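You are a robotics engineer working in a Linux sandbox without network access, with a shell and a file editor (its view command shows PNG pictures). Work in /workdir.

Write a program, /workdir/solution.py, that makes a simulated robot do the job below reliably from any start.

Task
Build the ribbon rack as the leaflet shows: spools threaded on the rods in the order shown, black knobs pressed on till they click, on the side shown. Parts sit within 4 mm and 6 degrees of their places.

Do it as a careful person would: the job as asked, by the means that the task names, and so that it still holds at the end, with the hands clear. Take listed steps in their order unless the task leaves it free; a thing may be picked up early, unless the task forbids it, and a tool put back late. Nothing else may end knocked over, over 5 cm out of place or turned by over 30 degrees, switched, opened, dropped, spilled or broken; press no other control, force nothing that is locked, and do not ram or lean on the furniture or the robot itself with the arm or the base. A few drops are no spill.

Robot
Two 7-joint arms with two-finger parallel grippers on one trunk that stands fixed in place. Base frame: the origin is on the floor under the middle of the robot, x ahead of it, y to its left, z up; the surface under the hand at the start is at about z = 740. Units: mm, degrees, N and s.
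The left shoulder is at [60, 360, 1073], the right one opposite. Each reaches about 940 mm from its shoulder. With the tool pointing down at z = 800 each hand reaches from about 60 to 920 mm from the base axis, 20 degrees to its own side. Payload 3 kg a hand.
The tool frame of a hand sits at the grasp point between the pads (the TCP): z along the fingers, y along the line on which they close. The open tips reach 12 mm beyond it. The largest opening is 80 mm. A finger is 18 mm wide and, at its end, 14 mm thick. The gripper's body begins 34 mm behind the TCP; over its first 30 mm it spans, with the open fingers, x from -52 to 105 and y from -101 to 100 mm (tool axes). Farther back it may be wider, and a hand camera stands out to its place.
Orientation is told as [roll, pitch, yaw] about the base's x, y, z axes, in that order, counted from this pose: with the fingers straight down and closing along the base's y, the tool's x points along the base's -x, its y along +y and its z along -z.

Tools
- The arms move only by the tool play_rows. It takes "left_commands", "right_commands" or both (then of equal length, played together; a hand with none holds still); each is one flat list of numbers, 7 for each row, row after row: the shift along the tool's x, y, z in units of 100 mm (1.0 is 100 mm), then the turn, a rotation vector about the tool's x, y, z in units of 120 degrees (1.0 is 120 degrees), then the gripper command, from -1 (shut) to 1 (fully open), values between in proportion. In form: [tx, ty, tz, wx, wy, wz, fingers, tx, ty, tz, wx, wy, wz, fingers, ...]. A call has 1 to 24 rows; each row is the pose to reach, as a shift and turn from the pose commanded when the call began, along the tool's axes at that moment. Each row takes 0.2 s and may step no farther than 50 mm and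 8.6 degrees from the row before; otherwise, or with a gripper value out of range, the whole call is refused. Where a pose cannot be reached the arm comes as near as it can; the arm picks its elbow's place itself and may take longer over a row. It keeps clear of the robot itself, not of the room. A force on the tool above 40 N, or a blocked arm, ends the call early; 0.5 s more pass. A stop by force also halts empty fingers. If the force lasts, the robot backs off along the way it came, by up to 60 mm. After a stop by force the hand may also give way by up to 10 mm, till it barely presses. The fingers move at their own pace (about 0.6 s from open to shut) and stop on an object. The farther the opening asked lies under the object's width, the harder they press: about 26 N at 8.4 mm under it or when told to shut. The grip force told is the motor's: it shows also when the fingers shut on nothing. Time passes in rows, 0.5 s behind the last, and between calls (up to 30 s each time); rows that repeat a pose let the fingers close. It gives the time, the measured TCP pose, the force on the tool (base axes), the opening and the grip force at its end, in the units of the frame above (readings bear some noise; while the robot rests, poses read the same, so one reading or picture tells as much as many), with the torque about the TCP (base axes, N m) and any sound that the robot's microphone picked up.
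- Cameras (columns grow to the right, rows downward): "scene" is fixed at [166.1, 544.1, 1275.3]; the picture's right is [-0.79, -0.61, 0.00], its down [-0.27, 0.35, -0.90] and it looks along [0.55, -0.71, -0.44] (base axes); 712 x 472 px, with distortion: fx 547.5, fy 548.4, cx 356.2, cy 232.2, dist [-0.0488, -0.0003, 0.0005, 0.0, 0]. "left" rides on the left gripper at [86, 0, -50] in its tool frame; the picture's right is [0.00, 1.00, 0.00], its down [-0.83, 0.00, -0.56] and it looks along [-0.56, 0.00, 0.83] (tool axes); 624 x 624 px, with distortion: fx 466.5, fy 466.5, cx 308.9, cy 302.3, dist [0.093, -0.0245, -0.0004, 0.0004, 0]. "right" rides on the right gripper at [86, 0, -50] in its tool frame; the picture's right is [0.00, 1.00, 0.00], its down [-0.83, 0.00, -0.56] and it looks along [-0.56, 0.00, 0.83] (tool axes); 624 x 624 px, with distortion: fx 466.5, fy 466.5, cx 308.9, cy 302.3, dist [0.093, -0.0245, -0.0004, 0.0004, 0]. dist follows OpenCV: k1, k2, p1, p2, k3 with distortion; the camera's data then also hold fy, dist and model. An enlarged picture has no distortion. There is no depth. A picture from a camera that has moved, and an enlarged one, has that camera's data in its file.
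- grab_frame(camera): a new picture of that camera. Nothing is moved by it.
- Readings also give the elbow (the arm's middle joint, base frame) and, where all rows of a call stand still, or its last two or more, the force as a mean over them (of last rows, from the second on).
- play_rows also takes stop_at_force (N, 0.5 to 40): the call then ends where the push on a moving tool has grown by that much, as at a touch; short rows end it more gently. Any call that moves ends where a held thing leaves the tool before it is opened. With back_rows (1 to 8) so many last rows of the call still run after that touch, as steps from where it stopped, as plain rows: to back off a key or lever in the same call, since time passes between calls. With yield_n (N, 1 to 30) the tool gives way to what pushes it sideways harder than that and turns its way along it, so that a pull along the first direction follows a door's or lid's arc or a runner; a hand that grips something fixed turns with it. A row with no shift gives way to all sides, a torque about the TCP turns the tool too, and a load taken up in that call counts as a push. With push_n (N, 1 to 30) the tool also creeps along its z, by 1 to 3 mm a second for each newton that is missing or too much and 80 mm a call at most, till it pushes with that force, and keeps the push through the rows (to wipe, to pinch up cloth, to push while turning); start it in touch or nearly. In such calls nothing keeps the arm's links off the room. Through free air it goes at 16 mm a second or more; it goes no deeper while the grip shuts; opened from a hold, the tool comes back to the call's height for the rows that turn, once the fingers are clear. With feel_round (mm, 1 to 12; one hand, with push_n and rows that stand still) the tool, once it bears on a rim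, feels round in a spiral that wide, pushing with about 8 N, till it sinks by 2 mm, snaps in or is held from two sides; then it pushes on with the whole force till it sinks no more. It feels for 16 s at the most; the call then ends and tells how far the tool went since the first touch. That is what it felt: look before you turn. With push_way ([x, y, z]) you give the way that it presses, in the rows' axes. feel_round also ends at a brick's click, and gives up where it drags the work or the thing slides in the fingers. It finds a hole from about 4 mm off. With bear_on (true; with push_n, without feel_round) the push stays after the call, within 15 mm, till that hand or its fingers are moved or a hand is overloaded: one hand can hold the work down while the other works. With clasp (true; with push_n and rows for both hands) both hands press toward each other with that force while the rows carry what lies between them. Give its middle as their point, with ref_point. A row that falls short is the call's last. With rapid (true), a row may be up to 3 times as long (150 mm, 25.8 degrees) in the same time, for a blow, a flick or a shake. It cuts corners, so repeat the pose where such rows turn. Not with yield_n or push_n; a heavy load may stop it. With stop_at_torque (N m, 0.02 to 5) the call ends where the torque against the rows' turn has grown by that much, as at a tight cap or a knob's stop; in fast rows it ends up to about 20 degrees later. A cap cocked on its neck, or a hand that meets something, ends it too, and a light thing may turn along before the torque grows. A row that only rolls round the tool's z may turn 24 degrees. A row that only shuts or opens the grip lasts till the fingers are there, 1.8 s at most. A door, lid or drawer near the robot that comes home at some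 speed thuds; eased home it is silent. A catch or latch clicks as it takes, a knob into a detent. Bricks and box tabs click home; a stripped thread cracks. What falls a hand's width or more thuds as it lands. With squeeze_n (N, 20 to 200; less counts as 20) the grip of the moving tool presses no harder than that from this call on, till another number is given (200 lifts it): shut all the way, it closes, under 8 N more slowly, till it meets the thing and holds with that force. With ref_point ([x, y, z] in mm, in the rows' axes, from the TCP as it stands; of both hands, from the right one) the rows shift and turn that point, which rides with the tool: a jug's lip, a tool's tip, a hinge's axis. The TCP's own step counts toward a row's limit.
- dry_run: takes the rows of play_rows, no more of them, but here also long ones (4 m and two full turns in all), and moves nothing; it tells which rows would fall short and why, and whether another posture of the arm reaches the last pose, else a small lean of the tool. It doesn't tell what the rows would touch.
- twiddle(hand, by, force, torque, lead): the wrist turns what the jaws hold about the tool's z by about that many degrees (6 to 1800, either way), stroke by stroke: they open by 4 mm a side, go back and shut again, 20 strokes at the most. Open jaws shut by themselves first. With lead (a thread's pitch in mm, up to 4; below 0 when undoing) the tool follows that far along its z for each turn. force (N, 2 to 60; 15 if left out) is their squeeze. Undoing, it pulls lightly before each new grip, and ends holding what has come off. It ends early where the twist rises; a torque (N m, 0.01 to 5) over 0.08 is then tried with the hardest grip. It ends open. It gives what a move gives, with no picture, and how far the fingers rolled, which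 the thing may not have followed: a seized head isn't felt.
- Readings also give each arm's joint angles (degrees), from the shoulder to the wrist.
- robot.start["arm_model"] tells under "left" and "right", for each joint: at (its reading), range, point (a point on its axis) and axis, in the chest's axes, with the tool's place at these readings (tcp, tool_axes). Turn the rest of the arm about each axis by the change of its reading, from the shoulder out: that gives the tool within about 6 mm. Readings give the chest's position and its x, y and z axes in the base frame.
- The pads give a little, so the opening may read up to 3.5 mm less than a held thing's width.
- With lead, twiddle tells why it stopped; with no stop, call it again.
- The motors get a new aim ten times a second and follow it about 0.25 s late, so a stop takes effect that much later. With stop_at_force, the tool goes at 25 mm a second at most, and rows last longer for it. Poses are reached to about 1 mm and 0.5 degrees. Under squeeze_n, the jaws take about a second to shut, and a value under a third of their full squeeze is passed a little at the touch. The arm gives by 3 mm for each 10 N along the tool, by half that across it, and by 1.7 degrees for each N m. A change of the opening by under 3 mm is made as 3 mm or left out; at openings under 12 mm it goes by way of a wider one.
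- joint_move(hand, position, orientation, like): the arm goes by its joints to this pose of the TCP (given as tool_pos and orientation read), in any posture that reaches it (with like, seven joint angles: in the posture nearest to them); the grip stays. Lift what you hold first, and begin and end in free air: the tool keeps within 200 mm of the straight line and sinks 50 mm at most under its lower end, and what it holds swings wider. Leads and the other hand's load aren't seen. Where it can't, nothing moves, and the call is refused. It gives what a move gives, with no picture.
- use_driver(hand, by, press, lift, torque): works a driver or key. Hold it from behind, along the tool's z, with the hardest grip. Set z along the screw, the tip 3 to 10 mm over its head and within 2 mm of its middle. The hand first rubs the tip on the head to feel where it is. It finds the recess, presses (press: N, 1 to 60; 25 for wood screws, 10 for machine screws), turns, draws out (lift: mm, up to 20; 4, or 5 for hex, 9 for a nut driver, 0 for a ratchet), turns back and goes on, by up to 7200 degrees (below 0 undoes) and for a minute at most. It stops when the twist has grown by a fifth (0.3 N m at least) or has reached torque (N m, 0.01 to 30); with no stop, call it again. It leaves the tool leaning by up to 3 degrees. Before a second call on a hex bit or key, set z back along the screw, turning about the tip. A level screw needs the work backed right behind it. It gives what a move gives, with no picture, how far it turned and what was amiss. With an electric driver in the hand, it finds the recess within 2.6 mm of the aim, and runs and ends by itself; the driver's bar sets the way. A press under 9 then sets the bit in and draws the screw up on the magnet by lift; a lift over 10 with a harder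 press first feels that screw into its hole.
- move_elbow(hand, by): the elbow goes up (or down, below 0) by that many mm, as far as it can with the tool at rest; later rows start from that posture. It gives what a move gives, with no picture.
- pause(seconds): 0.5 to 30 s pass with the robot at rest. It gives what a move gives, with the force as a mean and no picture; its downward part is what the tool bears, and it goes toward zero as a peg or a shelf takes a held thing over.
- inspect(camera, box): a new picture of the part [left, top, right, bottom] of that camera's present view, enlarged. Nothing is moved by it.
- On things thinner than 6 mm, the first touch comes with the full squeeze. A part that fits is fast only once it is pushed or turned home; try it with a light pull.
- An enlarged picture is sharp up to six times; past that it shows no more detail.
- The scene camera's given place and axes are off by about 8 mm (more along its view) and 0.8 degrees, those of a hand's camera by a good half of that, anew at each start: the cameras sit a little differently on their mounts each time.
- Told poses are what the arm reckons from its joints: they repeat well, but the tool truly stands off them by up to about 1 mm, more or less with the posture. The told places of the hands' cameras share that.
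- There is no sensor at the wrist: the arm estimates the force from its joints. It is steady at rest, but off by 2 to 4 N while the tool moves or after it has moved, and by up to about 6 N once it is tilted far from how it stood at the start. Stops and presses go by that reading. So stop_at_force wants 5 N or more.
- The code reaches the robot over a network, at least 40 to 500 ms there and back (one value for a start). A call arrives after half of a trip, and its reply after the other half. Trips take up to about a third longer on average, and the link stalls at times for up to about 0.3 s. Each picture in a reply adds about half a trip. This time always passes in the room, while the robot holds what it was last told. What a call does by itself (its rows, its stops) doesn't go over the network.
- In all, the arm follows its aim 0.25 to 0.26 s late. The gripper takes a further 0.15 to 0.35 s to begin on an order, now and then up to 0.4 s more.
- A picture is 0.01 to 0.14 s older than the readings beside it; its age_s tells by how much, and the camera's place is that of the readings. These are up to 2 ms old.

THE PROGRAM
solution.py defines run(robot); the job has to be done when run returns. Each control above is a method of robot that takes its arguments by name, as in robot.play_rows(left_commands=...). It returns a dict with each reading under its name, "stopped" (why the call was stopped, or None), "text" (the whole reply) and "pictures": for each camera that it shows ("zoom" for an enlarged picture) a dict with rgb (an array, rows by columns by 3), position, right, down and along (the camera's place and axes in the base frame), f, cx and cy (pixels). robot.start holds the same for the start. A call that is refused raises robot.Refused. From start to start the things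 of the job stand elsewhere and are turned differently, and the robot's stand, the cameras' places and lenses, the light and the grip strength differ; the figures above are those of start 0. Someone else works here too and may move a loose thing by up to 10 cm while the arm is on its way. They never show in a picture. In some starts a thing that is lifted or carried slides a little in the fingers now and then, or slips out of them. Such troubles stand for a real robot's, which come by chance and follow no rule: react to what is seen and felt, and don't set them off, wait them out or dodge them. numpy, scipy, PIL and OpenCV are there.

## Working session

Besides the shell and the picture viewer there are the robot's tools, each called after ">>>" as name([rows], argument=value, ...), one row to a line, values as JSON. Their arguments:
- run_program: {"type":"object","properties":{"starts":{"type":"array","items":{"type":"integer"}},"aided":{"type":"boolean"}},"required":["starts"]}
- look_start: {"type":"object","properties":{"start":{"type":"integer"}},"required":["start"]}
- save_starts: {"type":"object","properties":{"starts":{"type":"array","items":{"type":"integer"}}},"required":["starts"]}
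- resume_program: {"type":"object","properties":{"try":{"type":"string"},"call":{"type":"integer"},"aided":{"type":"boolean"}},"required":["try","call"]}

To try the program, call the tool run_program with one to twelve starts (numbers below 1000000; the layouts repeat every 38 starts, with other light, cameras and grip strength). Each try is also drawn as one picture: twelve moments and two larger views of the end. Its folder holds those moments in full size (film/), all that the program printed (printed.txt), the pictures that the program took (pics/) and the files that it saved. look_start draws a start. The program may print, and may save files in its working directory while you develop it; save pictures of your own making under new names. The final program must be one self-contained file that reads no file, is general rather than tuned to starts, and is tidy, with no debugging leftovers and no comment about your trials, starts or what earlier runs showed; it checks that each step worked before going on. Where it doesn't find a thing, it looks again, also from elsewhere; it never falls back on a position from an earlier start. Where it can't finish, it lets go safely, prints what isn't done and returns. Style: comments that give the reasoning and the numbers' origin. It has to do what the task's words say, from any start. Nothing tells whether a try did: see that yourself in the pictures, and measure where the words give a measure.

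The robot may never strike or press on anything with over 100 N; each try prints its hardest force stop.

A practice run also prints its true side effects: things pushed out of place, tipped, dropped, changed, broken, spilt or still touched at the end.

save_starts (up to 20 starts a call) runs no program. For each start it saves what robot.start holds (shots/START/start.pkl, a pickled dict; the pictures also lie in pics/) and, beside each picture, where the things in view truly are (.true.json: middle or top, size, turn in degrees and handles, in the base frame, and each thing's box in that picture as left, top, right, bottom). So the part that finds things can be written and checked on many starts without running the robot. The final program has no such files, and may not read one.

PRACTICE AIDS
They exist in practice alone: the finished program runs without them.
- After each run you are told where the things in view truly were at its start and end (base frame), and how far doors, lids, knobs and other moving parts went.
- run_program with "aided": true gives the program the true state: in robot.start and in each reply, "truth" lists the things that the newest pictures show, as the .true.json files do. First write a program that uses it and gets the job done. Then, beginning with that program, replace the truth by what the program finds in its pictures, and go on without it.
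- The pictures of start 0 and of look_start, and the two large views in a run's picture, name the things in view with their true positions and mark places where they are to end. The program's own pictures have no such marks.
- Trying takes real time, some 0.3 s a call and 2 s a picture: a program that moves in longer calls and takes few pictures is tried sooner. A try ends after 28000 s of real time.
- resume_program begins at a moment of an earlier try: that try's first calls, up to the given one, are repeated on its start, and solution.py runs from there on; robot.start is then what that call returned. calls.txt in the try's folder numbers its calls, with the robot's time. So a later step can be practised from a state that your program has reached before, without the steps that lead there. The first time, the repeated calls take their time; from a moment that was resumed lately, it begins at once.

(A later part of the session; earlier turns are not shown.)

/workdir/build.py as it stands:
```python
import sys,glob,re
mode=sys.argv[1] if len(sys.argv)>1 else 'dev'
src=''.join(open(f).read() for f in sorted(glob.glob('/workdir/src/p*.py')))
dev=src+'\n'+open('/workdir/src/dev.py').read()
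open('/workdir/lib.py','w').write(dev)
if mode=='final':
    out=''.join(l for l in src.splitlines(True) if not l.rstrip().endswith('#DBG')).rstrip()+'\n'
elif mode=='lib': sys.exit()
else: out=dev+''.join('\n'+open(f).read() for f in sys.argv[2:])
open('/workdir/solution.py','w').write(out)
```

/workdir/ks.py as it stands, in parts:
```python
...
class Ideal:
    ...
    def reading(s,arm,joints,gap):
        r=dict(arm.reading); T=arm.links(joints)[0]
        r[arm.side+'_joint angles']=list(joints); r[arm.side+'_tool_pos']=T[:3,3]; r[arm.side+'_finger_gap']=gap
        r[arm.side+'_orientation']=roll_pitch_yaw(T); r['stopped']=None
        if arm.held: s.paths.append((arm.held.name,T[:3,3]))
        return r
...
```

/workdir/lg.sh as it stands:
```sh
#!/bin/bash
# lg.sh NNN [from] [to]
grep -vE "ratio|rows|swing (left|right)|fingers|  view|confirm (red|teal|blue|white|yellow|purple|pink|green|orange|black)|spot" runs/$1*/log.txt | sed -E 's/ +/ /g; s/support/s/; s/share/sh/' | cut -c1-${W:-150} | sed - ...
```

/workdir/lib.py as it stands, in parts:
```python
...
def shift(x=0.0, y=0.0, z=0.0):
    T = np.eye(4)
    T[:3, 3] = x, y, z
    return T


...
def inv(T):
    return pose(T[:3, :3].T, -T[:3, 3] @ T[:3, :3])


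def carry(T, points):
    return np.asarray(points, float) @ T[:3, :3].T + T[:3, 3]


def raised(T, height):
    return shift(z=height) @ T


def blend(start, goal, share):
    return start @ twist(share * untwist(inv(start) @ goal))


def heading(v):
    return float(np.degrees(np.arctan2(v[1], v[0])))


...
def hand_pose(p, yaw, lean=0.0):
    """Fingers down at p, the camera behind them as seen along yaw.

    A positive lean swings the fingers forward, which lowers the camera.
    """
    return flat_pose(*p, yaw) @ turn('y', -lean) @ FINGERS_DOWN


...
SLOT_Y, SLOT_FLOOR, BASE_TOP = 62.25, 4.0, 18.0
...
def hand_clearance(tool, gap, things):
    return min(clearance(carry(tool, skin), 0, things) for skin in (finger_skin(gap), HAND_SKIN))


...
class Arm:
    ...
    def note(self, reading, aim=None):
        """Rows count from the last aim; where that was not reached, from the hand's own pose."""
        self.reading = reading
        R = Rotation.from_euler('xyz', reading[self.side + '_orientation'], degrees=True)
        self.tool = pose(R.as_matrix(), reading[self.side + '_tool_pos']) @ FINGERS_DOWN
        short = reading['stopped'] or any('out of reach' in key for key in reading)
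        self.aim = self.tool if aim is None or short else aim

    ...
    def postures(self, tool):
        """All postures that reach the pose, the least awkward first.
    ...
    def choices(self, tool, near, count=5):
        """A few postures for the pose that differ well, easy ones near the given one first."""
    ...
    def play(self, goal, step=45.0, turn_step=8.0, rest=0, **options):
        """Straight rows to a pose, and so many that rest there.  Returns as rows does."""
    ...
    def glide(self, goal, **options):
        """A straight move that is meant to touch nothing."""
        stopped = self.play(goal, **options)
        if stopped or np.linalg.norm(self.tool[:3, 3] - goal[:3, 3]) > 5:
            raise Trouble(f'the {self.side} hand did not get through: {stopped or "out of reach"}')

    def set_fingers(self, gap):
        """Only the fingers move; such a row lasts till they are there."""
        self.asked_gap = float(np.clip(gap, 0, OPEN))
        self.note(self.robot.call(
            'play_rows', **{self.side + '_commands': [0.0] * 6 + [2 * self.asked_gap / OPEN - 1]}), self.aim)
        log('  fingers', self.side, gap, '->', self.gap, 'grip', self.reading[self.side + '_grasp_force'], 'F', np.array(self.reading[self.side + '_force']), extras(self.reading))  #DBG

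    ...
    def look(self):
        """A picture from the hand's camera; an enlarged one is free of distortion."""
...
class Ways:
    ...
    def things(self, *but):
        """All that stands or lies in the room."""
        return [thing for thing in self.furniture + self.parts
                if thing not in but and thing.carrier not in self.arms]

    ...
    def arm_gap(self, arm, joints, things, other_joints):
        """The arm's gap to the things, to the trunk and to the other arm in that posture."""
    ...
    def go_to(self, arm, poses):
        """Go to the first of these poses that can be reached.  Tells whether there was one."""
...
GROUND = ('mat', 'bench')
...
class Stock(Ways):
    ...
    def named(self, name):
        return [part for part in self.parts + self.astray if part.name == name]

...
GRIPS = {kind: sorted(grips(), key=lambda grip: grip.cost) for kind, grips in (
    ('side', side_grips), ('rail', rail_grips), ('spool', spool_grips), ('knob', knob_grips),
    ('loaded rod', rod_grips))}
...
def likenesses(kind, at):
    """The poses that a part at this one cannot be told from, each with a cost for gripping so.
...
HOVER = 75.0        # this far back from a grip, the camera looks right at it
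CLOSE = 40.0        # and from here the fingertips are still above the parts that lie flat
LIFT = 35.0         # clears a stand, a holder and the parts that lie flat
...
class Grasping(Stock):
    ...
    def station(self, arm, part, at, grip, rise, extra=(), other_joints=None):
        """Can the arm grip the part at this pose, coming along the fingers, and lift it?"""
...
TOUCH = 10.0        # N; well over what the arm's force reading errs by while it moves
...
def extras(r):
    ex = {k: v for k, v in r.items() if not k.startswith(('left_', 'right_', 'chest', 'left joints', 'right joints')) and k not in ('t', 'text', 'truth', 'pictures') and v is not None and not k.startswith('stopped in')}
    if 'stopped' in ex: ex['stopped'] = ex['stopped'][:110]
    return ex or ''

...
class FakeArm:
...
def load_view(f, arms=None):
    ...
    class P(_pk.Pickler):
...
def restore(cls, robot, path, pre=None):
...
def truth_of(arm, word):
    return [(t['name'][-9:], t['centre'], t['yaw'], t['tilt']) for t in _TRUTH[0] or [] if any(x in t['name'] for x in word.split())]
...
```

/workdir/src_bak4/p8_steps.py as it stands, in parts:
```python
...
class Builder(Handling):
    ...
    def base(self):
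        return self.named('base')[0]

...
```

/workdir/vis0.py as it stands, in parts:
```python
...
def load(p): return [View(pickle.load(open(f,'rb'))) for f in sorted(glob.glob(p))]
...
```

View /workdir/runs/041_start13/film.png

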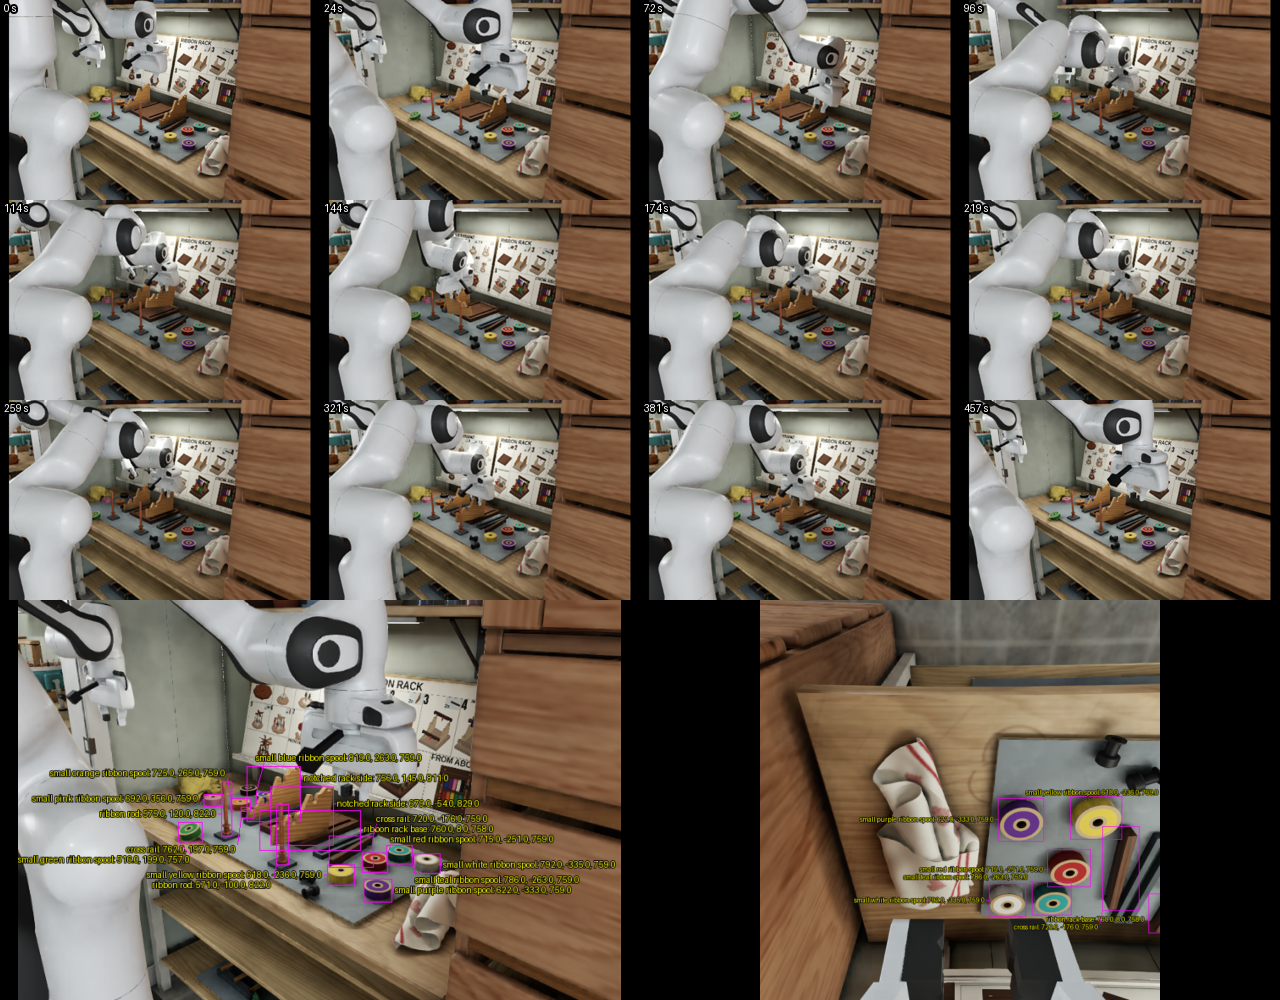

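```bash
cd /workdir && W=170 ./lg.sh 041_start20 1 2000 | grep -nE "found|later|aside|CHECKPOINT|TROUBLE|costs|pick" | head -90 | cut -c1-150
```

```text
7: found orange [-35.5 257.7 10. ] x [ 1. -0. 0.] z [-0. -0. 1.]
8: found green [-253.3 135.8 8.5] x [0.99 0. 0.15] z [-0.15 0.03 0.99]
9: found white [-160.5 -174.6 10. ] x [ 1. 0. -0.] z [ 0. -0. 1.]
15: found rail [ 2.5 189.7 10. ] x [ 1. -0.03 -0. ] z [ 0. -0. 1.]
16: found knob [-215. -49.2 12. ] x [-0.01 0. -1. ] z [ 0.33 0.94 -0. ]
18: found red [ -34.5 -258.4 10. ] x [ 1. -0. 0.] z [-0. 0. 1.]
24: found knob [-257.5 -223.5 3. ] x [-0. -0. -1.] z [ 0.15 -0.99 0. ]
27: found pink [-186.2 333.7 10. ] x [ 1. 0. -0.] z [0. 0. 1.]
28: found blue [ 58.2 257.8 10. ] x [ 1. 0. -0.] z [ 0. -0. 1.]
29: found black [ 71.3 345.6 10. ] x [1. 0. 0.] z [-0. -0. 1.]
34: found yellow [-135.5 -259.2 10. ] x [1. 0. 0.] z [-0. -0. 1.]
35: found teal [ 67.7 -289.4 10. ] x [ 1. -0. 0.] z [-0. -0. 1.]
36: found purple [ -36.6 -351.2 10. ] x [ 1. -0. 0.] z [-0. -0. 1.]
47: found rail [ -1.4 -203. 10. ] x [ 1. 0.09 -0. ] z [ 0. -0. 1.]
53:CHECKPOINT 0 call 27 t 51.2 clock 266
54:later green 0.4
55:later white 2.0
56:later knob 13.6
57:aside knob 10 4.84
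58:pick knob left cost 4.8 [ 0. 4. 9. 77. -77. 64.] 40 tool z [-0.05 -0.17 -0.98] t 32.8
66:later knob 12.8
67:aside knob 10 10.25
68:pick knob right cost 10.3 [ 0. -3. 16. -90. 0. 0.] 41 tool z [-0. 0. -1.] t 86.6
74:later yellow 0.1
75:CHECKPOINT 1 call 69 t 185.2 clock 747
76:costs [0.69]
77:pick side right cost 0.7 [ 13. 0. 93. 0. 170. 0.] 34 tool z [ 0.17 0. -0.98] t 185.2
90:CHECKPOINT 2 call 94 t 228.2 clock 823
91:costs [0.0]
92:pick side left cost 0.0 [ 13. 0. 93. 0. 180. 0.] 34 tool z [ 0. 0. -1.] t 156.7
106:CHECKPOINT 3 call 121 t 278.5 clock 899
107:later green 0.3
108:later white 1.9
109:later knob 1.6
110:later yellow 0.0
111:CHECKPOINT 4 call 121 t 278.5 clock 920
112:costs [2.94, 19.09]
113:pick rail left cost 2.9 [-12. 0. 16. 0. 166. 0.] 28 tool z [ 0.24 -0.01 -0.97] t 278.5
126:CHECKPOINT 5 call 145 t 342.9 clock 1036
127:costs [1.42]
128:pick rail right cost 1.4 [ 0. 0. 14. 0. 180. 0.] 28 tool z [-0. -0. -1.] t 233.7
141:CHECKPOINT 6 call 169 t 393.7 clock 1098
142:costs [3.16]
143:pick blue left cost 3.2 [ 0. 0. 7. -115. 115. 22.] 74 tool z [ 0.36 0.1 -0.93] t 349.1
148:CHECKPOINT 7 call 189 t 439.1 clock 1148
149:costs [0.98]
150:pick purple right cost 1.0 [ 0. 0. 4. 127. -127. -0.] 74 tool z [ 0. 0. -1.] t 401.9
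155:CHECKPOINT 8 call 210 t 487.9 clock 1213
156:costs [1.12]
157:pick pink left cost 1.1 [ 0. 0. 4. 127. -127. -0.] 74 tool z [-0. -0. -1.] t 447.8
162:CHECKPOINT 9 call 230 t 529.4 clock 1266
163:costs [1.19]
164:pick white left cost 1.2 [ 0. 0. 4. 127. -127. -0.] 74 tool z [ 0. -0. -1.] t 529.4
169:CHECKPOINT 10 call 249 t 570.2 clock 1325
170:costs [inf]
171:TROUBLE no grip takes the black to its place
172: found black [ 71.5 346. 10. ] x [ 1. 0. -0.] z [0. 0. 1.]
173:costs [inf]
174:TROUBLE no grip takes the black to its place
175: found black [ 71.4 345.9 10. ] x [ 1. 0. -0.] z [ 0. -0. 1.]
176:costs [inf]
177:TROUBLE no grip takes the black to its place
178: found black [ 71.7 345.9 10. ] x [1. 0. 0.] z [-0. 0. 1.]
179:costs [inf]
180:TROUBLE no grip takes the black to its place
181: found black [ 71.8 345.9 10. ] x [1. 0. 0.] z [-0. 0. 1.]
182:costs [inf]
183:TROUBLE no grip takes the black to its place
184: found black [ 71.6 346. 10. ] x [ 1. -0. -0.] z [0. 0. 1.]
185:costs [inf]
186:TROUBLE no grip takes the black to its place
187: found black [ 71.8 345.9 10. ] x [ 1. 0. -0.] z [0. 0. 1.]
188:costs [inf]
189:TROUBLE no grip takes the black to its place
190: found black [ 71.8 345.9 10. ] x [ 1. -0. -0.] z [ 0. -0. 1.]
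191:costs [inf]
192:TROUBLE no grip takes the black to its place
```

```bash
cd /workdir && cat > lay.py <<'E'
import json,glob,numpy as np
for k in range(38):
    fs=sorted(glob.glob(f'shots/{k}/**/*.true.json',recursive=True))
    T={}
    for f in fs:
        d=json.load(open(f)); d=d if isinstance(d,list) else d.get('things',d)
        for t in d:
            T[(t['name'],tuple(np.round(t.get('centre',t.get('middle',[0,0,0])))))]=t
    if k==0: print(list(T.values())[0])
    sides=[np.array(c) for (n,c) in T if 'side' in n]; base=[(np.array(c),T[n,c]['yaw']) for (n,c) in T if 'base' in n]
    if sides and base:
        mx=np.mean([s[0] for s in sides]); my=np.mean([s[1] for s in sides]) if len(sides)==2 else np.nan
        print(k,'mat',mx,my,'base rel',base[0][0][0]-mx,base[0][0][1]-my,'yaw',base[0][1])
    else: print(k,len(sides),len(base))
E
python lay.py
```

```text
{'name': 'ribbon rack base', 'centre': [759.0, -122.0, 758.0], 'size': [170.0, 204.0, 18.0], 'yaw': 97.0, 'tilt': 0, 'foot_top_z': [749.0, 767.0], 'box': [266, 236, 391, 309]}
0 mat 795.0 -140.0 base rel -36.0 18.0 yaw 97.0
1 mat 757.0 -31.0 base rel -25.0 0.0 yaw -90.0
2 mat 790.0 -43.0 base rel -25.0 0.0 yaw -89.0
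3 mat 795.0 -90.0 base rel -25.0 0.0 yaw -90.0
4 mat 795.0 -90.0 base rel -25.0 0.0 yaw -90.0
5 mat 799.0 -34.0 base rel -25.0 -1.0 yaw -89.0
6 mat 745.0 10.0 base rel -25.0 0.0 yaw -90.0
7 mat 749.5 13.0 base rel -24.5 0.0 yaw -90.0
8 mat 791.0 56.0 base rel -25.0 0.0 yaw -89.0
9 mat 793.0 68.0 base rel -49.0 -7.0 yaw 93.0
10 mat 795.0 10.0 base rel -25.0 0.0 yaw -90.0
11 mat 748.5 2.0 base rel -25.5 0.0 yaw -90.0
12 mat 745.0 10.0 base rel 22.0 3.0 yaw 8.0
13 mat 753.0 7.0 base rel 26.0 20.0 yaw -94.0
14 mat 738.5 -142.0 base rel -24.5 0.0 yaw -90.0
15 mat 749.5 5.0 base rel -25.5 0.0 yaw -90.0
16 mat 742.5 -38.0 base rel -24.5 -1.0 yaw -88.0
17 mat 784.0 51.0 base rel -25.0 0.0 yaw -91.0
18 mat 795.0 -90.0 base rel -25.0 0.0 yaw -90.0
19 mat 795.0 60.0 base rel -25.0 0.0 yaw -90.0
20 mat 795.0 60.0 base rel -25.0 0.0 yaw -90.0
21 mat 795.0 -40.0 base rel 23.0 13.0 yaw -178.0
22 mat 754.0 14.0 base rel -25.0 1.0 yaw -91.0
23 mat 795.0 -40.0 base rel -25.0 0.0 yaw -90.0
24 mat 795.0 10.0 base rel -25.0 0.0 yaw -90.0
25 mat 795.0 -40.0 base rel -25.0 0.0 yaw -90.0
26 mat 795.0 -40.0 base rel 19.0 -10.0 yaw -1.0
27 mat 793.0 54.0 base rel -25.0 1.0 yaw -91.0
28 mat 790.0 -97.0 base rel -25.0 0.0 yaw -89.0
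29 mat 790.5 -36.0 base rel -25.5 0.0 yaw -91.0
30 mat 745.0 10.0 base rel 5.0 24.0 yaw -84.0
31 mat 745.0 -90.0 base rel -25.0 0.0 yaw -90.0
32 mat 735.0 -132.0 base rel -25.0 0.0 yaw -89.0
33 mat 745.0 -90.0 base rel -25.0 0.0 yaw -90.0
34 mat 745.5 -91.0 base rel -24.5 -1.0 yaw -89.0
35 mat 795.0 10.0 base rel -11.0 -14.0 yaw 82.0
36 mat 738.5 -44.0 base rel -25.5 0.0 yaw -89.0
37 mat 745.0 -140.0 base rel -25.0 0.0 yaw -90.0
```

```bash
cd /workdir && cat why.py; cat src/p5_ways.py
```

```text
from lib import *
import collections
def why(w,part,top=6,grips=None,poses=None):
    rows=[]
    for g in grips or GRIPS[part.kind]:
        for at in poses or likenesses(part.kind,part.at):
            tool=at@g.tool; things=w.things(part)
            if tool[2,2]>0.3: continue
            ends=tool@shift(z=-HOVER),raised(tool,LIFT)
            gaps=sorted((round(min(hand_clearance(T,g.opening,[t]) for T in (tool,blend(tool,ends[0],.4),blend(tool,ends[1],.5),*ends)),1),t.name) for t in things+[Thing(part.kind,at,'self')] if t.name!='self')
            gaps=[x for x in gaps if not(x[1] in GROUND and x[0]>1.2)]
            rows.append((gaps[0][0],gaps[:2],g,at))
    rows.sort(key=lambda r:-r[0])
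    for gap,gs,g,at in rows[:top]:
        tool=at@g.tool
        print('  ',[(float(a),b) for a,b in gs],'open',g.opening,'cost',round(g.cost,1),'z',tool[:3,2].round(2),'y',tool[:3,1].round(2),'ik',[len(a.postures(tool)) for a in w.arms],'st',[bool(w.station(a,part,at,g,LIFT)) for a in w.arms])
# --------------------------------------------------------------------------
# Ways through the room
# --------------------------------------------------------------------------

# Roughly how far the hand travels per degree of each joint.
JOINT_LEVERS = np.array([14, 14, 10, 10, 6, 6, 3])
TRAVEL_GAP = 18.0      # the gap kept on the way, where the way's ends have that much


def camera_pose(target, distance, yaw, slant):
    """The tool's pose that has the camera look at the target, slant degrees off straight down."""
    T = hand_pose((0, 0, 0), yaw, slant - 34.2)
    return shift(*(target - carry(T @ CAMERA, (0, 0, distance)))) @ T


def is_free(spare, start, goal):
    """Is there room to spare all along the way on which the joints turn evenly?"""
    length, done = np.abs(goal - start) @ JOINT_LEVERS, 0.0
    while done < length:
        room = spare(start + (goal - start) * done / length)
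        if room < 0:
            return False
        done += room + 10
    return True


def shortest_way(stops, passable):
    """The way from stop 0 to stop 1, or None.  Only stretches that it would use are checked."""
    lengths = np.abs(np.array(stops)[:, None] - stops) @ JOINT_LEVERS + 150
    while True:
        before = dijkstra(lengths, indices=1, return_predecessors=True)[1]
        if before[0] < 0:
            return None
        way = [0]
        while way[-1] != 1:
            way.append(before[way[-1]])
        blocked = next((ends for ends in zip(way, way[1:]) if not passable(*sorted(ends))), None)
        if blocked is None:
            return [stops[i] for i in way[1:]]
        lengths[blocked] = lengths[blocked[::-1]] = np.inf


class Ways:
    """Knows what stands where, and takes the arms past it."""

    def __init__(self, robot):
        self.robot = Link(robot)
        self.arms = left, right = Arm(self.robot, 'left'), Arm(self.robot, 'right')
        left.partner, right.partner = right, left
        self.parts = []
        # Till the mat is seen, keep clear of the room wherever the robot may stand in it.
        self.furniture = [Thing(kind, flat_pose(725, y, MAT_Z, 0))
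                          for y in (-150, 70) for kind in ('room', 'unseen')]
        self.bad_ground = []      # where a part that fell would be hard to get back
        self.lane = []            # points that lead between those places
        self.random = np.random.default_rng(0)

    def things(self, *but):
        """All that stands or lies in the room."""
        return [thing for thing in self.furniture + self.parts
                if thing not in but and thing.carrier not in self.arms]

    def obstacles(self, arm):
        other = arm.partner
        return self.things() + other.hand + ([other.held] if other.held else [])

    def arm_gap(self, arm, joints, things, other_joints):
        """The arm's gap to the things, to the trunk and to the other arm in that posture."""
        centres, radii = arm.balls(joints)
        its_centres, its_radii = arm.partner.balls(other_joints)
        between = np.linalg.norm(centres[:, None] - its_centres, axis=2)
        between -= radii[:, None] + its_radii
        links, hand = slice(0, -HAND_BALLS), slice(-HAND_BALLS, None)
        between[hand, hand] = np.inf      # balls are too coarse for two hands that meet
        return min(clearance(centres[links], radii[links], things), between.min(),
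                   (centres[hand, 0] - radii[hand]).min() - TRUNK_FRONT)

    def gap_at(self, arm, joints, things):
        """The gap around the arm, its hand and what that holds."""
        tool = arm.links(joints)[0]
        gap = min(self.arm_gap(arm, joints, things, arm.partner.joints),
                  hand_clearance(tool, arm.gap, things))
        if arm.held:
            gap = min(gap, clearance(carry(tool @ arm.held.place, SKINS[arm.held.kind]), 0, things))
        return gap

    def route(self, arm, goal, zones, rounds):
        """Postures that lead to the goal without the hand passing over the zones, or None.

        It tries the direct way, then ways over the top, then some rounds of random detours.
        """
        things, start = self.obstacles(arm), arm.joints

        def gaps(joints):
            tcp = arm.links(joints)[0][None, :3, 3]
            return np.array([self.gap_at(arm, joints, things)]
                            + [clearance(tcp, 0, [zone], 100) for zone in zones])

        least = np.minimum([TRAVEL_GAP] + [0] * len(zones), np.minimum(gaps(start), gaps(goal)) - 3)

        def spare(joints):
            return (gaps(joints) - least).min()

        def lifts(joints):
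            tool, high = arm.links(joints)[0], max(arm.links(q)[0][2, 3] for q in (start, goal))
            poses = [shift(-back, aside * arm.outward, up) @ tool for back, aside, up in (
                (0, 0, 60), (30, 0, 130), (60, 0, 200), (120, 0, 120), (140, 0, 250), (0, 130, 40))]
            poses += [pose(tool[:3, :3], (*point[:2], high + up))
                      for point in (self.lane if zones else ()) for up in (0, 45)]
            return [q for q in (arm.follow(joints, T) for T in poses) if q is not None]

        if is_free(spare, start, goal):
            return [goal]
        stops, more = [start, goal], lifts(start) + lifts(goal) + lifts((start + goal) / 2)
        passable = functools.cache(lambda i, j: is_free(spare, stops[i], stops[j]))
        for _ in range(rounds + 1):
            stops += [q for q in more if arm.within_limits(q) and spare(q) > 0]
            way = shortest_way(stops, passable)
            if way:
                return way
            mixes = self.random.dirichlet([0.6, 0.6, 0.4], 12) @ [start, goal, arm.parked]
            more = mixes + self.random.normal(0, 12, mixes.shape)
        return None

    def travel(self, arm, goal):
        """Take the arm to a posture; with a part in the hand, over good ground if that can be."""
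        way = (arm.held and self.route(arm, goal, self.bad_ground, 0)
               or self.route(arm, goal, [], 16))
        if not way:
            raise Trouble(f'no free way for the {arm.side} arm')
        for stop in way:
            start = arm.joints
            # In short stretches joint_move has no cause to leave the way that was checked.
            count = int(np.abs(stop - start) @ JOINT_LEVERS / 1500) + 1
            for k in range(1, count + 1):
                joints = start + (stop - start) * k / count
                if np.abs(joints - arm.joints).max() > 0.5 and not arm.swing(joints):
                    self.creep(arm, joints)

    def creep(self, arm, goal):
        """Trace a way by straight rows; joint_move refuses some ends near the edge of reach."""
        start, things = arm.joints, self.obstacles(arm)
        count = int(np.abs(goal - start) @ JOINT_LEVERS / 250) + 1
        for k in range(1, count + 1):
            tool = arm.links(start + (goal - start) * k / count)[0]
            joints = arm.follow(arm.joints, tool)
            if joints is None or self.gap_at(arm, joints, things) < 2:
                raise Trouble(f'the {arm.side} arm finds no way on')
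            arm.glide(tool, step=25)

    def get_clear(self, arm):
        """Draw the hand back, or lift what it holds, if it is close to something."""
        things = self.obstacles(arm)
        best, way = min(self.gap_at(arm, arm.joints, things), 12), None
        for length in (15, 30, 50, 75):
            lifted, drawn = raised(arm.tool, length), arm.tool @ shift(z=-length)
            for goal in [lifted] if arm.held else [drawn, lifted]:
                joints = arm.follow(arm.joints, goal)
                gap = -np.inf if joints is None else min(self.gap_at(arm, joints, things), 12)
                if gap > best:
                    best, way = gap, goal
        if way is not None:
            arm.play(way, step=15, stop_at_force=20)

    def free_posture(self, arm, tool):
        """A posture for this pose that touches nothing and is near the present one, or None."""
        things = self.obstacles(arm)
        for joints in arm.choices(tool, arm.joints):
            if self.gap_at(arm, joints, things) > 10:
                return joints
        return None

    def go_to(self, arm, poses):
        """Go to the first of these poses that can be reached.  Tells whether there was one."""
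        if not arm.partner.held:
            self.park(arm.partner)
        for tool in poses:
            joints = self.free_posture(arm, tool)
            if joints is not None:
                self.travel(arm, joints)
                return True
        return False

    def park(self, arm):
        if np.abs(arm.joints - arm.parked).max() > 10:
            self.travel(arm, arm.parked)
```

```bash
cd /workdir && python build.py lib && cat > q4.py <<'E'
from lib import *
w=restore(Builder,None,'runs/041_start20/state_10.pkl')
part=w.named('black')[0]; print(part.middle, w.mat.at[:3,3], heading(w.mat.at[:3,0]))
rows=[]
for g in GRIPS['spool']:
    for c,at in likenesses('spool',part.at):
        tool=at@g.tool; things=w.things(part)
        ends=tool@shift(z=-HOVER),
        gaps=sorted((round(min(hand_clearance(T,g.opening,[t]) for T in (tool,blend(tool,ends[0],.4),*ends)),1),t.name) for t in things)
        gaps=[x for x in gaps if not(x[1] in GROUND and x[0]>1.2)]
        a=w.arms[0]; P=a.postures(tool)
        rows.append((gaps[0][0],gaps[:2],g,at,len(P), P[0].round() if len(P) else None, [round(w.arm_gap(a,q,things,a.partner.parked),1) for q in a.choices(tool,a.joints,3)]))
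rows.sort(key=lambda r:-r[0])
for gap,gs,g,at,n,q,ag in [r for r in rows if r[4]][:14]:
    tool=at@g.tool
    print([(float(a),b) for a,b in gs],'open',g.opening,'z',tool[:3,2].round(2),'x',tool[:3,0].round(2),n,q,ag,bool(w.station(w.arms[0],part,at,g,LIFT)))
print('no ik', [(r[0],(r[3]@r[2].tool)[:3,2].round(2)) for r in rows if not r[4]][:6])
E
python q4.py; ls runs/041_start20/v*.pkl | tail -3; grep -n "view v" runs/041_start20/log.txt | tail -4
```

```text
[868.41 405.78 758.98] [796.7   60.36 749.  ] 0.00653938680321501
[(1.3, 'room'), (6.6, 'orange')] open 74 z [ 0.61 -0.35 -0.71] x [ 0.61 -0.35  0.71] 70 [ 2. 64. -9. 71. 85. 28. 78.] [np.float64(31.3), np.float64(31.3), np.float64(31.3)] False
[(1.3, 'room'), (6.6, 'orange')] open 65 z [ 0.61 -0.35 -0.71] x [ 0.61 -0.35  0.71] 70 [ 2. 64. -9. 71. 85. 28. 78.] [np.float64(31.3), np.float64(31.3), np.float64(31.3)] False
[(0.9, 'cloths'), (5.7, 'room')] open 74 z [ 0.68 -0.18 -0.71] x [ 0.68 -0.18  0.71] 111 [ 21.  71. -34.  72. 110.  28.  88.] [np.float64(31.5), 40.0, np.float64(-19.3)] False
[(0.9, 'cloths'), (5.7, 'room')] open 65 z [ 0.68 -0.18 -0.71] x [ 0.68 -0.18  0.71] 111 [ 21.  71. -34.  72. 110.  28.  88.] [np.float64(31.5), 40.0, np.float64(-19.3)] False
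[(0.6, 'room'), (5.6, 'cloths')] open 74 z [ 0.37  0.   -0.93] x [-0.93  0.   -0.37] 55 [  9.  66. -16.  69.  30.  26. -20.] [np.float64(32.7), np.float64(32.7), np.float64(32.7)] False
[(0.6, 'room'), (5.6, 'cloths')] open 65 z [ 0.37  0.   -0.93] x [-0.93  0.   -0.37] 55 [  9.  66. -16.  69.  30.  26. -20.] [np.float64(32.7), np.float64(32.7), np.float64(32.7)] False
[(-0.7, 'room'), (8.5, 'cloths')] open 74 z [ 0.61  0.35 -0.71] x [0.61 0.35 0.71] 133 [-15.  65.  16.  71. -95.  26. -80.] [40.0, 40.0, 40.0] False
[(-0.7, 'room'), (8.5, 'cloths')] open 65 z [ 0.61  0.35 -0.71] x [0.61 0.35 0.71] 133 [-15.  65.  16.  71. -95.  26. -80.] [40.0, 40.0, 40.0] False
[(-1.3, 'room'), (5.6, 'cloths')] open 74 z [ 0.36  0.1  -0.93] x [-0.9  -0.24 -0.37] 56 [-11.  65.  10.  69. -28.  27.  30.] [np.float64(30.3), np.float64(30.3), np.float64(30.3)] False
[(-1.3, 'room'), (5.6, 'cloths')] open 65 z [ 0.36  0.1  -0.93] x [-0.9  -0.24 -0.37] 56 [-11.  65.  10.  69. -28.  27.  30.] [np.float64(30.3), np.float64(30.3), np.float64(30.3)] False
[(-2.0, 'room'), (18.4, 'cloths')] open 74 z [ 0.36 -0.1  -0.93] x [-0.9   0.24 -0.37] 58 [  1.  65.  -7.  69.  26.  28. -36.] [np.float64(30.9), np.float64(30.9), np.float64(30.9)] False
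[(-2.0, 'room'), (18.4, 'cloths')] open 65 z [ 0.36 -0.1  -0.93] x [-0.9   0.24 -0.37] 58 [  1.  65.  -7.  69.  26.  28. -36.] [np.float64(30.9), np.float64(30.9), np.float64(30.9)] False
[(-4.5, 'cloths'), (5.9, 'room')] open 74 z [ 0.68  0.18 -0.71] x [0.68 0.18 0.71] 107 [ -34.   75.   42.   72. -115.   26.  -96.] [np.float64(38.4), np.float64(9.5), np.float64(5.3)] False
[(-4.5, 'cloths'), (5.9, 'room')] open 65 z [ 0.68  0.18 -0.71] x [0.68 0.18 0.71] 107 [ -34.   75.   42.   72. -115.   26.  -96.] [np.float64(38.4), np.float64(9.5), np.float64(5.3)] False
no ik [(np.float64(-13.9), array([-0.,  0., -1.])), (np.float64(-13.9), array([-0.,  0., -1.])), (np.float64(-13.9), array([-0.,  0., -1.])), (np.float64(-13.9), array([-0.,  0., -1.])), (np.float64(-14.1), array([-0.,  0., -1.])), (np.float64(-14.1), array([-0.,  0., -1.]))]
runs/041_start20/v072.pkl
runs/041_start20/v073.pkl
runs/041_start20/v074.pkl
802:  view v071 call 269 seen-aim [-0.79  0.57  0.2 ] [-0.03  0.04  0.05]
821:  view v072 call 274 seen-aim [-0.76  0.78  0.01] [0.03 0.1  0.28]
840:  view v073 call 279 seen-aim [ 0.78 -0.37  0.02] [0.04 0.15 0.01]
859:  view v074 call 284 seen-aim [ 0.92 -0.39 -0.03] [ 0.01  0.13 -0.04]
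```

```bash
cd /workdir && cat > x8.py <<'E'
def run(robot):
    w = restore(Builder, robot, '/workdir/runs/041_start13/state_1.pkl')
    base = w.base
    top = carry(base.at, (-20, 0, BASE_TOP))
    arm = w.arms[1]
    poses = [hand_pose(top + (0, 0, 12 + CLOSE), yaw) for yaw in (0, 30, -30, 60, -60, 90)]
    print(w.go_to(arm, poses))
    arm.set_fingers(0)
    above = arm.aim
    arm.glide(above @ shift(z=CLOSE - 4), step=20, stop_at_force=TOUCH)
    for n in (6, 12):
        arm.play(above @ shift(z=CLOSE + 6), step=1, stop_at_force=6)
        print('touch', arm.tool[:3, 3], arm.reading['right_force'])
        arm.play(shift(x=-25) @ arm.aim, step=3, rest=1, push_n=n)
        print('dragged', arm.tool[:3, 3], arm.reading['right_force'], extras(arm.reading))
        arm.note(arm.reading)
        arm.glide(raised(arm.tool, 30), step=15)
        above = shift(x=-25) @ above
        v = arm.look()
        print(truth_of(arm, 'base'))
E
python build.py dev x8.py
```

```text
(no output)
```

>>> resume_program(try="041_start13", call=27, aided=true)

```text
start 13: the program crashed; ended at 54 s after 7 calls; force stops 0; side effects: none; picture: runs/042_start13/film.png
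truly, at the start (base frame, mm): ribbon rack base middle [779.0, 27.0, 758.0], turned -94.0 degrees; notched rack side middle [756.0, 145.0, 811.0], turned -91.0 degrees; cross rail middle [762.0, 197.0, 759.0], turned -3.0 degrees; ribbon rod middle [575.0, 120.0, 822.0], turned -91.0 degrees; small red ribbon spool middle [715.0, -251.0, 759.0], turned -91.0 degrees; small orange ribbon spool middle [725.0, 265.0, 759.0], turned -91.0 degrees; small yellow ribbon spool middle [618.0, -236.0, 759.0], turned -91.0 degrees; small green ribbon spool middle [516.0, 199.0, 758.0], turned 131.0 degrees; small teal ribbon spool middle [787.0, -263.0, 759.0], turned -91.0 degrees; notched rack side middle [750.0, -131.0, 811.0], turned -91.0 degrees; cross rail middle [720.0, -176.0, 759.0], turned -173.0 degrees; ribbon rod middle [571.0, -100.0, 822.0], turned -91.0 degrees; small blue ribbon spool middle [819.0, 263.0, 759.0], turned -91.0 degrees; small purple ribbon spool middle [622.0, -333.0, 759.0], turned -29.0 degrees; small pink ribbon spool middle [692.0, 356.0, 759.0], turned 180.0 degrees; small white ribbon spool middle [792.0, -335.0, 759.0], turned -7.0 degrees
truly, at the end (base frame, mm): ribbon rack base middle [761.0, 28.0, 758.0], turned -93.0 degrees; notched rack side middle [756.0, 145.0, 811.0], turned -91.0 degrees; cross rail middle [762.0, 197.0, 759.0], turned -3.0 degrees; ribbon rod middle [575.0, 120.0, 822.0], turned -91.0 degrees; small red ribbon spool middle [715.0, -251.0, 759.0], turned -91.0 degrees; small orange ribbon spool middle [725.0, 265.0, 759.0], turned -91.0 degrees; small yellow ribbon spool middle [618.0, -236.0, 759.0], turned -91.0 degrees; small green ribbon spool middle [516.0, 199.0, 758.0], turned 131.0 degrees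; small teal ribbon spool middle [786.0, -263.0, 759.0], turned -91.0 degrees; notched rack side middle [750.0, -131.0, 811.0], turned -91.0 degrees; cross rail middle [720.0, -176.0, 759.0], turned -173.0 degrees; ribbon rod middle [571.0, -100.0, 822.0], turned -91.0 degrees; small blue ribbon spool middle [819.0, 263.0, 759.0], turned -91.0 degrees; small purple ribbon spool middle [622.0, -333.0, 759.0], turned -29.0 degrees; small pink ribbon spool middle [692.0, 356.0, 759.0], turned 180.0 degrees; small white ribbon spool middle [792.0, -335.0, 759.0], turned -7.0 degrees
True
touch [758.4  27.5 778.8] [0.3, -2.5, -0.3]
dragged [736.4  27.6 779.1] [6.0, 0.0, 4.4] 
Traceback (most recent call last):
  File "solution.py", line 2741, in run
    arm.glide(raised(arm.tool, 30), step=15)
    ~~~~~~~~~^^^^^^^^^^^^^^^^^^^^^^^^^^^^^^^
  File "solution.py", line 616, in glide
    raise Trouble(f'the {self.side} hand did not get through: {stopped or "out of reach"}')
<run_path>.Trouble: the right hand did not get through: out of reach
```

```bash
cd /workdir && cat runs/042_start13/log.txt | cut -c1-330; cat runs/042_start13/calls.txt | tail -8 | cut -c1-250
```

```text
  swing right [728.3  27.6 948.7] err [-0.   0.3 -0.2  0.1  0.1  0.2] gap 79.9 [29 50  2 60 -2 70  1] dq 0.6 t 43.2 
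  swing right [758.3  27.5 818.8] err [ 0.1  0.2 -0.3 -0.   0.1  0.3] gap 79.9 [28 70  2 43 -2 67  0] dq 0.7 t 44.6 
  fingers right 0 -> 0.0 grip 32.6 F [-1.8  0.1  0.3] 
  rows right [758.4  27.4 783. ] err [ 0.1  0.1 -0.5  0.  -0.  -0.2] F [ 0.  -1.9  0.7] gap 0.0 [28 76  2 39 -2 66  0] {'stop_at_force': 10.0} 
  rows right [758.4  27.5 778.8] err [ 0.1  0.1 -6.3  0.   0.1 -0.1] F [ 0.3 -2.5 -0.3] gap 0.0 [28 77  2 37 -2 66  0] {'stop_at_force': 6} {'stopped': 'stopped in row 7 (right hand): the force on the tool changed by as much as was asked; the commanded pose now l'}
  rows right [736.4  27.6 779.1] err [-2.6 -1.4 -0.3  0.1 -0.5  0. ] F [6.  0.  4.4] gap 0.0 [28 66  2 56 -3 57  1] {'push_n': 6} 
  rows right [733.3  27.3 803.4] err [ 2.9  1.3  5.7 -0.1  0.5 -0. ] F [-0.7  1.2  0.8] gap 0.0 [28 63  2 59 -3 58  1]  
27 40.2 s inspect
28 43.2 s joint_move
29 44.6 s joint_move
30 46.1 s play_rows
31 48.1 s play_rows
32 50.2 s play_rows
33 52.8 s play_rows
34 53.9 s play_rows
```

```bash
cd /workdir && grep -n "" runs/041_start19/log.txt | grep -vE "ratio|spot|confirm (red|teal|blue|white|yellow|purple|pink|green|orange|black)" | sed -E 's/ +/ /g' | grep -E -B0 "found knob|pick knob|TROUBLE|confirm knob|CHECKPOINT|aside|later knob" | cut -c1-170 | head -60; tail -3 runs/041_start19/printed.txt | cut -c1-300
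```

```text
188: found knob [-236.9 -186.2 12. ] x [ 0. 0. -1.] z [-0.84 0.54 -0. ]
189: found knob [-232.3 14.9 12. ] x [-0. -0. -1.] z [ 0.11 -0.99 0. ]
192: confirm knob support 0.97 share 1.0 True moved [ 0. -0. 0.8 -0.1 -0. 0. ] at [ 558.4 -126.2 761. ]
193: confirm knob support 0.95 share 1.0 True moved [-0. -0.5 -0.4 0. 0. 0. ] at [562.5 74.7 761. ]
--
224: confirm knob support 0.95 share 0.89 True moved [ 0. -0.1 -0. -0.1 -0. 0. ] at [ 558.4 -126.2 761. ]
--
302:CHECKPOINT 0 call 27 t 45.7 clock 143
--
304:later knob 10.3
305:aside knob 10 7.29
306:pick knob left cost 7.3 [ 0. 6. 8. 69. -69. 69.] 40 tool z [ 0.14 0.22 -0.97] t 28.7
--
314: confirm knob support 1.0 share 1.0 True moved [ 0.1 -0.1 -0.3 0. -0. -0. ] at [ 558.7 -126.5 760.9]
--
319: confirm knob support 0.99 share 1.0 True moved [-0.3 -0.1 0. 0. -0. -0. ] at [ 558.8 -126.2 760.9]
--
337: confirm knob support 1.0 share 1.0 True moved [-2.2 -0. -0.4 -0. -0.3 0. ] at [604.6 399.9 761. ]
338:later knob 2.7
--
341:CHECKPOINT 1 call 49 t 115.2 clock 539
--
386:CHECKPOINT 2 call 77 t 171.8 clock 649
--
429:CHECKPOINT 3 call 104 t 220.2 clock 738
--
431:later knob 2.8
--
434:CHECKPOINT 4 call 104 t 220.2 clock 755
--
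475:CHECKPOINT 5 call 128 t 288.1 clock 869
--
516:CHECKPOINT 6 call 152 t 331.9 clock 932
--
549:CHECKPOINT 7 call 172 t 371.5 clock 980
--
585:CHECKPOINT 8 call 193 t 416.1 clock 1052
--
617:CHECKPOINT 9 call 212 t 456.2 clock 1105
--
652:CHECKPOINT 10 call 234 t 506.4 clock 1169
--
686:CHECKPOINT 11 call 255 t 549.7 clock 1238
--
688:pick knob left cost 1.2 [ 0. 5. 4. 39. -39. 84.] 40 tool z [-0.64 0. -0.77] t 549.7
--
693: confirm knob support 0.97 share 1.0 True moved [ 0.2 0. -0.8 0. 0. -0. ] at [605.4 399.6 761. ]
--
696: confirm knob support 0.98 share 1.0 True moved [-0.2 -0. 0.6 0. -0.2 -0. ] at [604.8 399.9 761. ]
--
713: confirm knob support 0.91 share 1.0 True moved [-0.3 0.2 -0.7 0.2 0.1 -0. ] at [615.4 169. 901.3]
714:CHECKPOINT 12 call 273 t 588.4 clock 1305
--
722:CHECKPOINT 13 call 279 t 605.1 clock 1347
--
769:CHECKPOINT 14 call 304 t 670.8 clock 1498
--
799:CHECKPOINT 15 call 321 t 705.5 clock 1551
--
832:CHECKPOINT 16 call 341 t 746.2 clock 1615
Trouble: the knob is nowhere to be seen.
Trouble: the knob is nowhere to be seen.
Not done: setting the lower knob on, pressing the lower knob home, the lower rod, checking the right side, checking the left side, checking the rear rail, checking the front rail, checking the upper rod.
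```

```bash
cd /workdir && grep -n "" runs/041_start19/log.txt | grep -vE "ratio|confirm (red|teal|blue|white|yellow|purple|pink|green|orange|black)" | sed -E 's/ +/ /g' | awk '/CHECKPOINT 19/{f=1} f' | cut -c1-200 | head -24; grep -n "CHECKPOINT 1[4-9]" runs/041_start19/log.txt
```

```text
924:CHECKPOINT 19 call 394 t 850.6 clock 1793
925:costs [1.88]
926:pick knob right cost 1.9 [ 0. 2. 8. 62. -62. 74.] 40 tool z [ 0.27 -0.15 -0.95] t 850.6
927: fingers right 40 -> 40.2 grip 0.1 F [-3.5 2. 0.9] 
928: swing right [608.2 31.8 926. ] err [0.2 0.3 0.2 0.2 0. 0. ] gap 40.2 [ 33 37 5 84 -10 70 -93] dq 3.0 t 862.9 
929: swing right [540.2 93.7 834.5] err [ 0.1 0.4 0.1 0.2 0.2 -0.1] gap 40.2 [ 56 37 -11 105 -19 36 -32] dq 1.6 t 865.4 
930: view v105 call 398 seen-aim [-0.3 -0.31 0.02] [-0.26 -0.08 0.13]
931: confirm knob support 0.22 share 1.0 False moved [ 3.7 -1.1 0. -1.3 -5. -0.1] at [564.9 75. 760.9]
932:TROUBLE the knob is not where it was
933: swing right [489.5 74.6 981.5] err [ 0.1 -0.1 -0.2 0.2 -0.1 -0.1] gap 40.2 [ 50 18 -5 108 5 58 42] dq 0.4 t 873.6 
934: view v106 call 402 seen-aim [-0.14 -0.19 0.2 ] [-0.2 -0.15 0.22]
935: swing right [532. 8.5 981.5] err [ 0. -0.3 -0.2 -0.1 -0.1 -0.1] gap 40.2 [ 39 16 0 110 -2 58 -26] dq 3.1 t 876.9 
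936: view v107 call 404 seen-aim [ 0.27 -0.11 0.01] [0.1 0.01 0.05]
937: swing right [539.1 66. 969.3] err [-0.3 -0.1 -0.5 0. 0.1 -0.1] gap 40.2 [ 55 24 -16 101 11 59 36] dq 1.3 t 880.1 
938: swing right [531.7 140.9 981.6] err [ 0.1 0.1 -0.3 0.2 -0.1 0.2] gap 40.2 [ 72 32 -32 92 24 61 98] dq 1.7 t 882.6 
939: view v108 call 407 seen-aim [0.05 0.24 0.61] [-0.16 0.14 -0.02]
940: spot knob [581. -51.3 765. ] support 0.21 share 0.9 False
941: spot knob [899.7 374.9 764.6] support 0.87 share 0.22 False
942: spot knob [574.6 -60.9 758.9] support 0.48 share 1.0 False
943: spot knob [569.2 -50.1 761. ] support 0.34 share 1.0 False
944: hunt knob [616. -51. 896.] z [-0.04 0.04 -1. ] 0.68 [(np.float32(0.53), np.float64(0.71), False), (np.float32(0.83), np.float64(0.24), np.False_), (np.float32(0.95), np.float64(0.26), np.False_)]
945: hunt knob [565. 76. 756.] z [-0.04 -1. 0.01] 0.19 [(np.float32(0.13), np.float64(1.0), False), (np.float32(0.21), np.float64(1.0), False), (np.float32(0.2), np.float64(1.0), False)] True
946: peaks [0.51 0.49 0.47 0.46 0.44 0.44]
947: peaks [0.43 0.43 0.42 0.4 0.38 0.38]
769:CHECKPOINT 14 call 304 t 670.8 clock 1498
799:CHECKPOINT 15 call 321 t 705.5 clock 1551
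832:CHECKPOINT 16 call 341 t 746.2 clock 1615
865:CHECKPOINT 17 call 361 t 784.5 clock 1674
894:CHECKPOINT 18 call 377 t 818.0 clock 1738
924:CHECKPOINT 19 call 394 t 850.6 clock 1793
```

View /workdir/runs/041_start19/film.png

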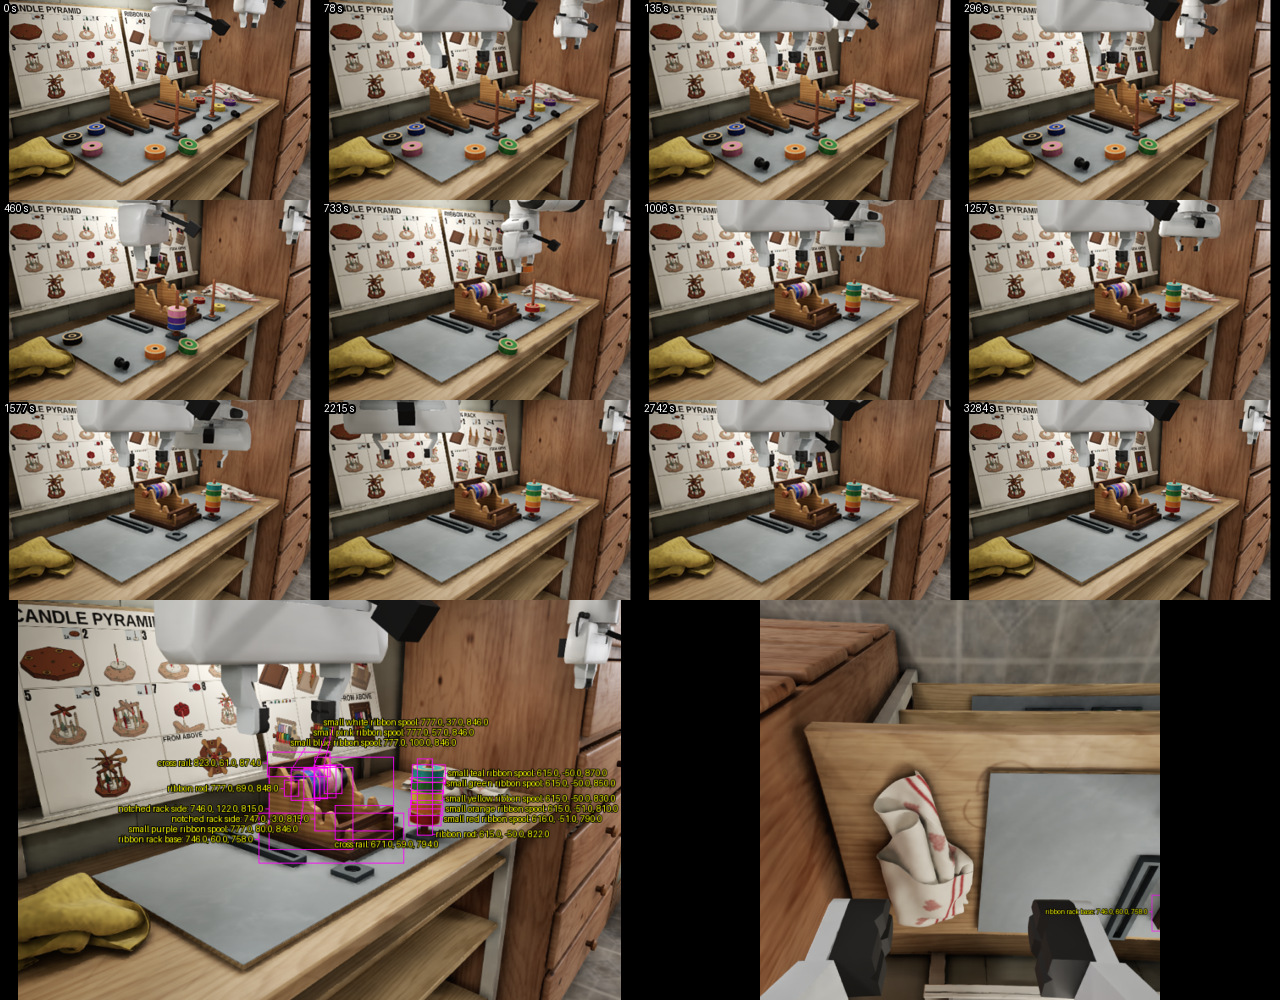

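```bash
cd /workdir && cat > crops.py <<'E'
import sys,glob
from lib import *
from PIL import Image, ImageDraw
run=sys.argv[1]; p=np.array([float(x) for x in sys.argv[2].split(',')]); a,b=int(sys.argv[3]),int(sys.argv[4]); R=float(sys.argv[5]) if len(sys.argv)>5 else 50
tiles=[]
for k in range(a,b+1):
    try: v=load_view(f'runs/{run}/v{k:03d}.pkl')
    except FileNotFoundError: continue
    q=carry(inv(v.pose),p)
    if q[2]<20: continue
    c=v.raw; u=c['cx']+c['f']*q[0]/q[2]; w=c['cy']+c['f']*q[1]/q[2]; H,W=c['rgb'].shape[:2]
    if not(0<u<W and 0<w<H): continue
    r=c['f']*R/q[2]
    im=Image.fromarray(((c['rgb']/255)**0.75*255).astype(np.uint8)).crop((int(u-r),int(w-r),int(u+r),int(w+r))).resize((200,200))
    ImageDraw.Draw(im).text((2,2),f"v{k} t{c['reading']['t']:.0f} {c['side'][0]}",fill=(255,255,0),font_size=14,stroke_width=1,stroke_fill=(0,0,0)); tiles.append(im)
n=6; S=Image.new('RGB',(200*n,200*((len(tiles)+n-1)//n)))
for i,t in enumerate(tiles): S.paste(t,(200*(i%n),200*(i//n)))
S.save('v/a.png'); print(len(tiles))
E
python crops.py 041_start19 562.5,74.7,761 1 80 60
```

```text
Traceback (most recent call last):
  File "/workdir/crops.py", line 15, in <module>
    ImageDraw.Draw(im).text((2,2),f"v{k} t{c['reading']['t']:.0f} {c['side'][0]}",fill=(255,255,0),font_size=14,stroke_width=1,stroke_fill=(0,0,0)); tiles.append(im)
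                                           ~~~~~~~~~~~~^^^^^
KeyError: 't'
```

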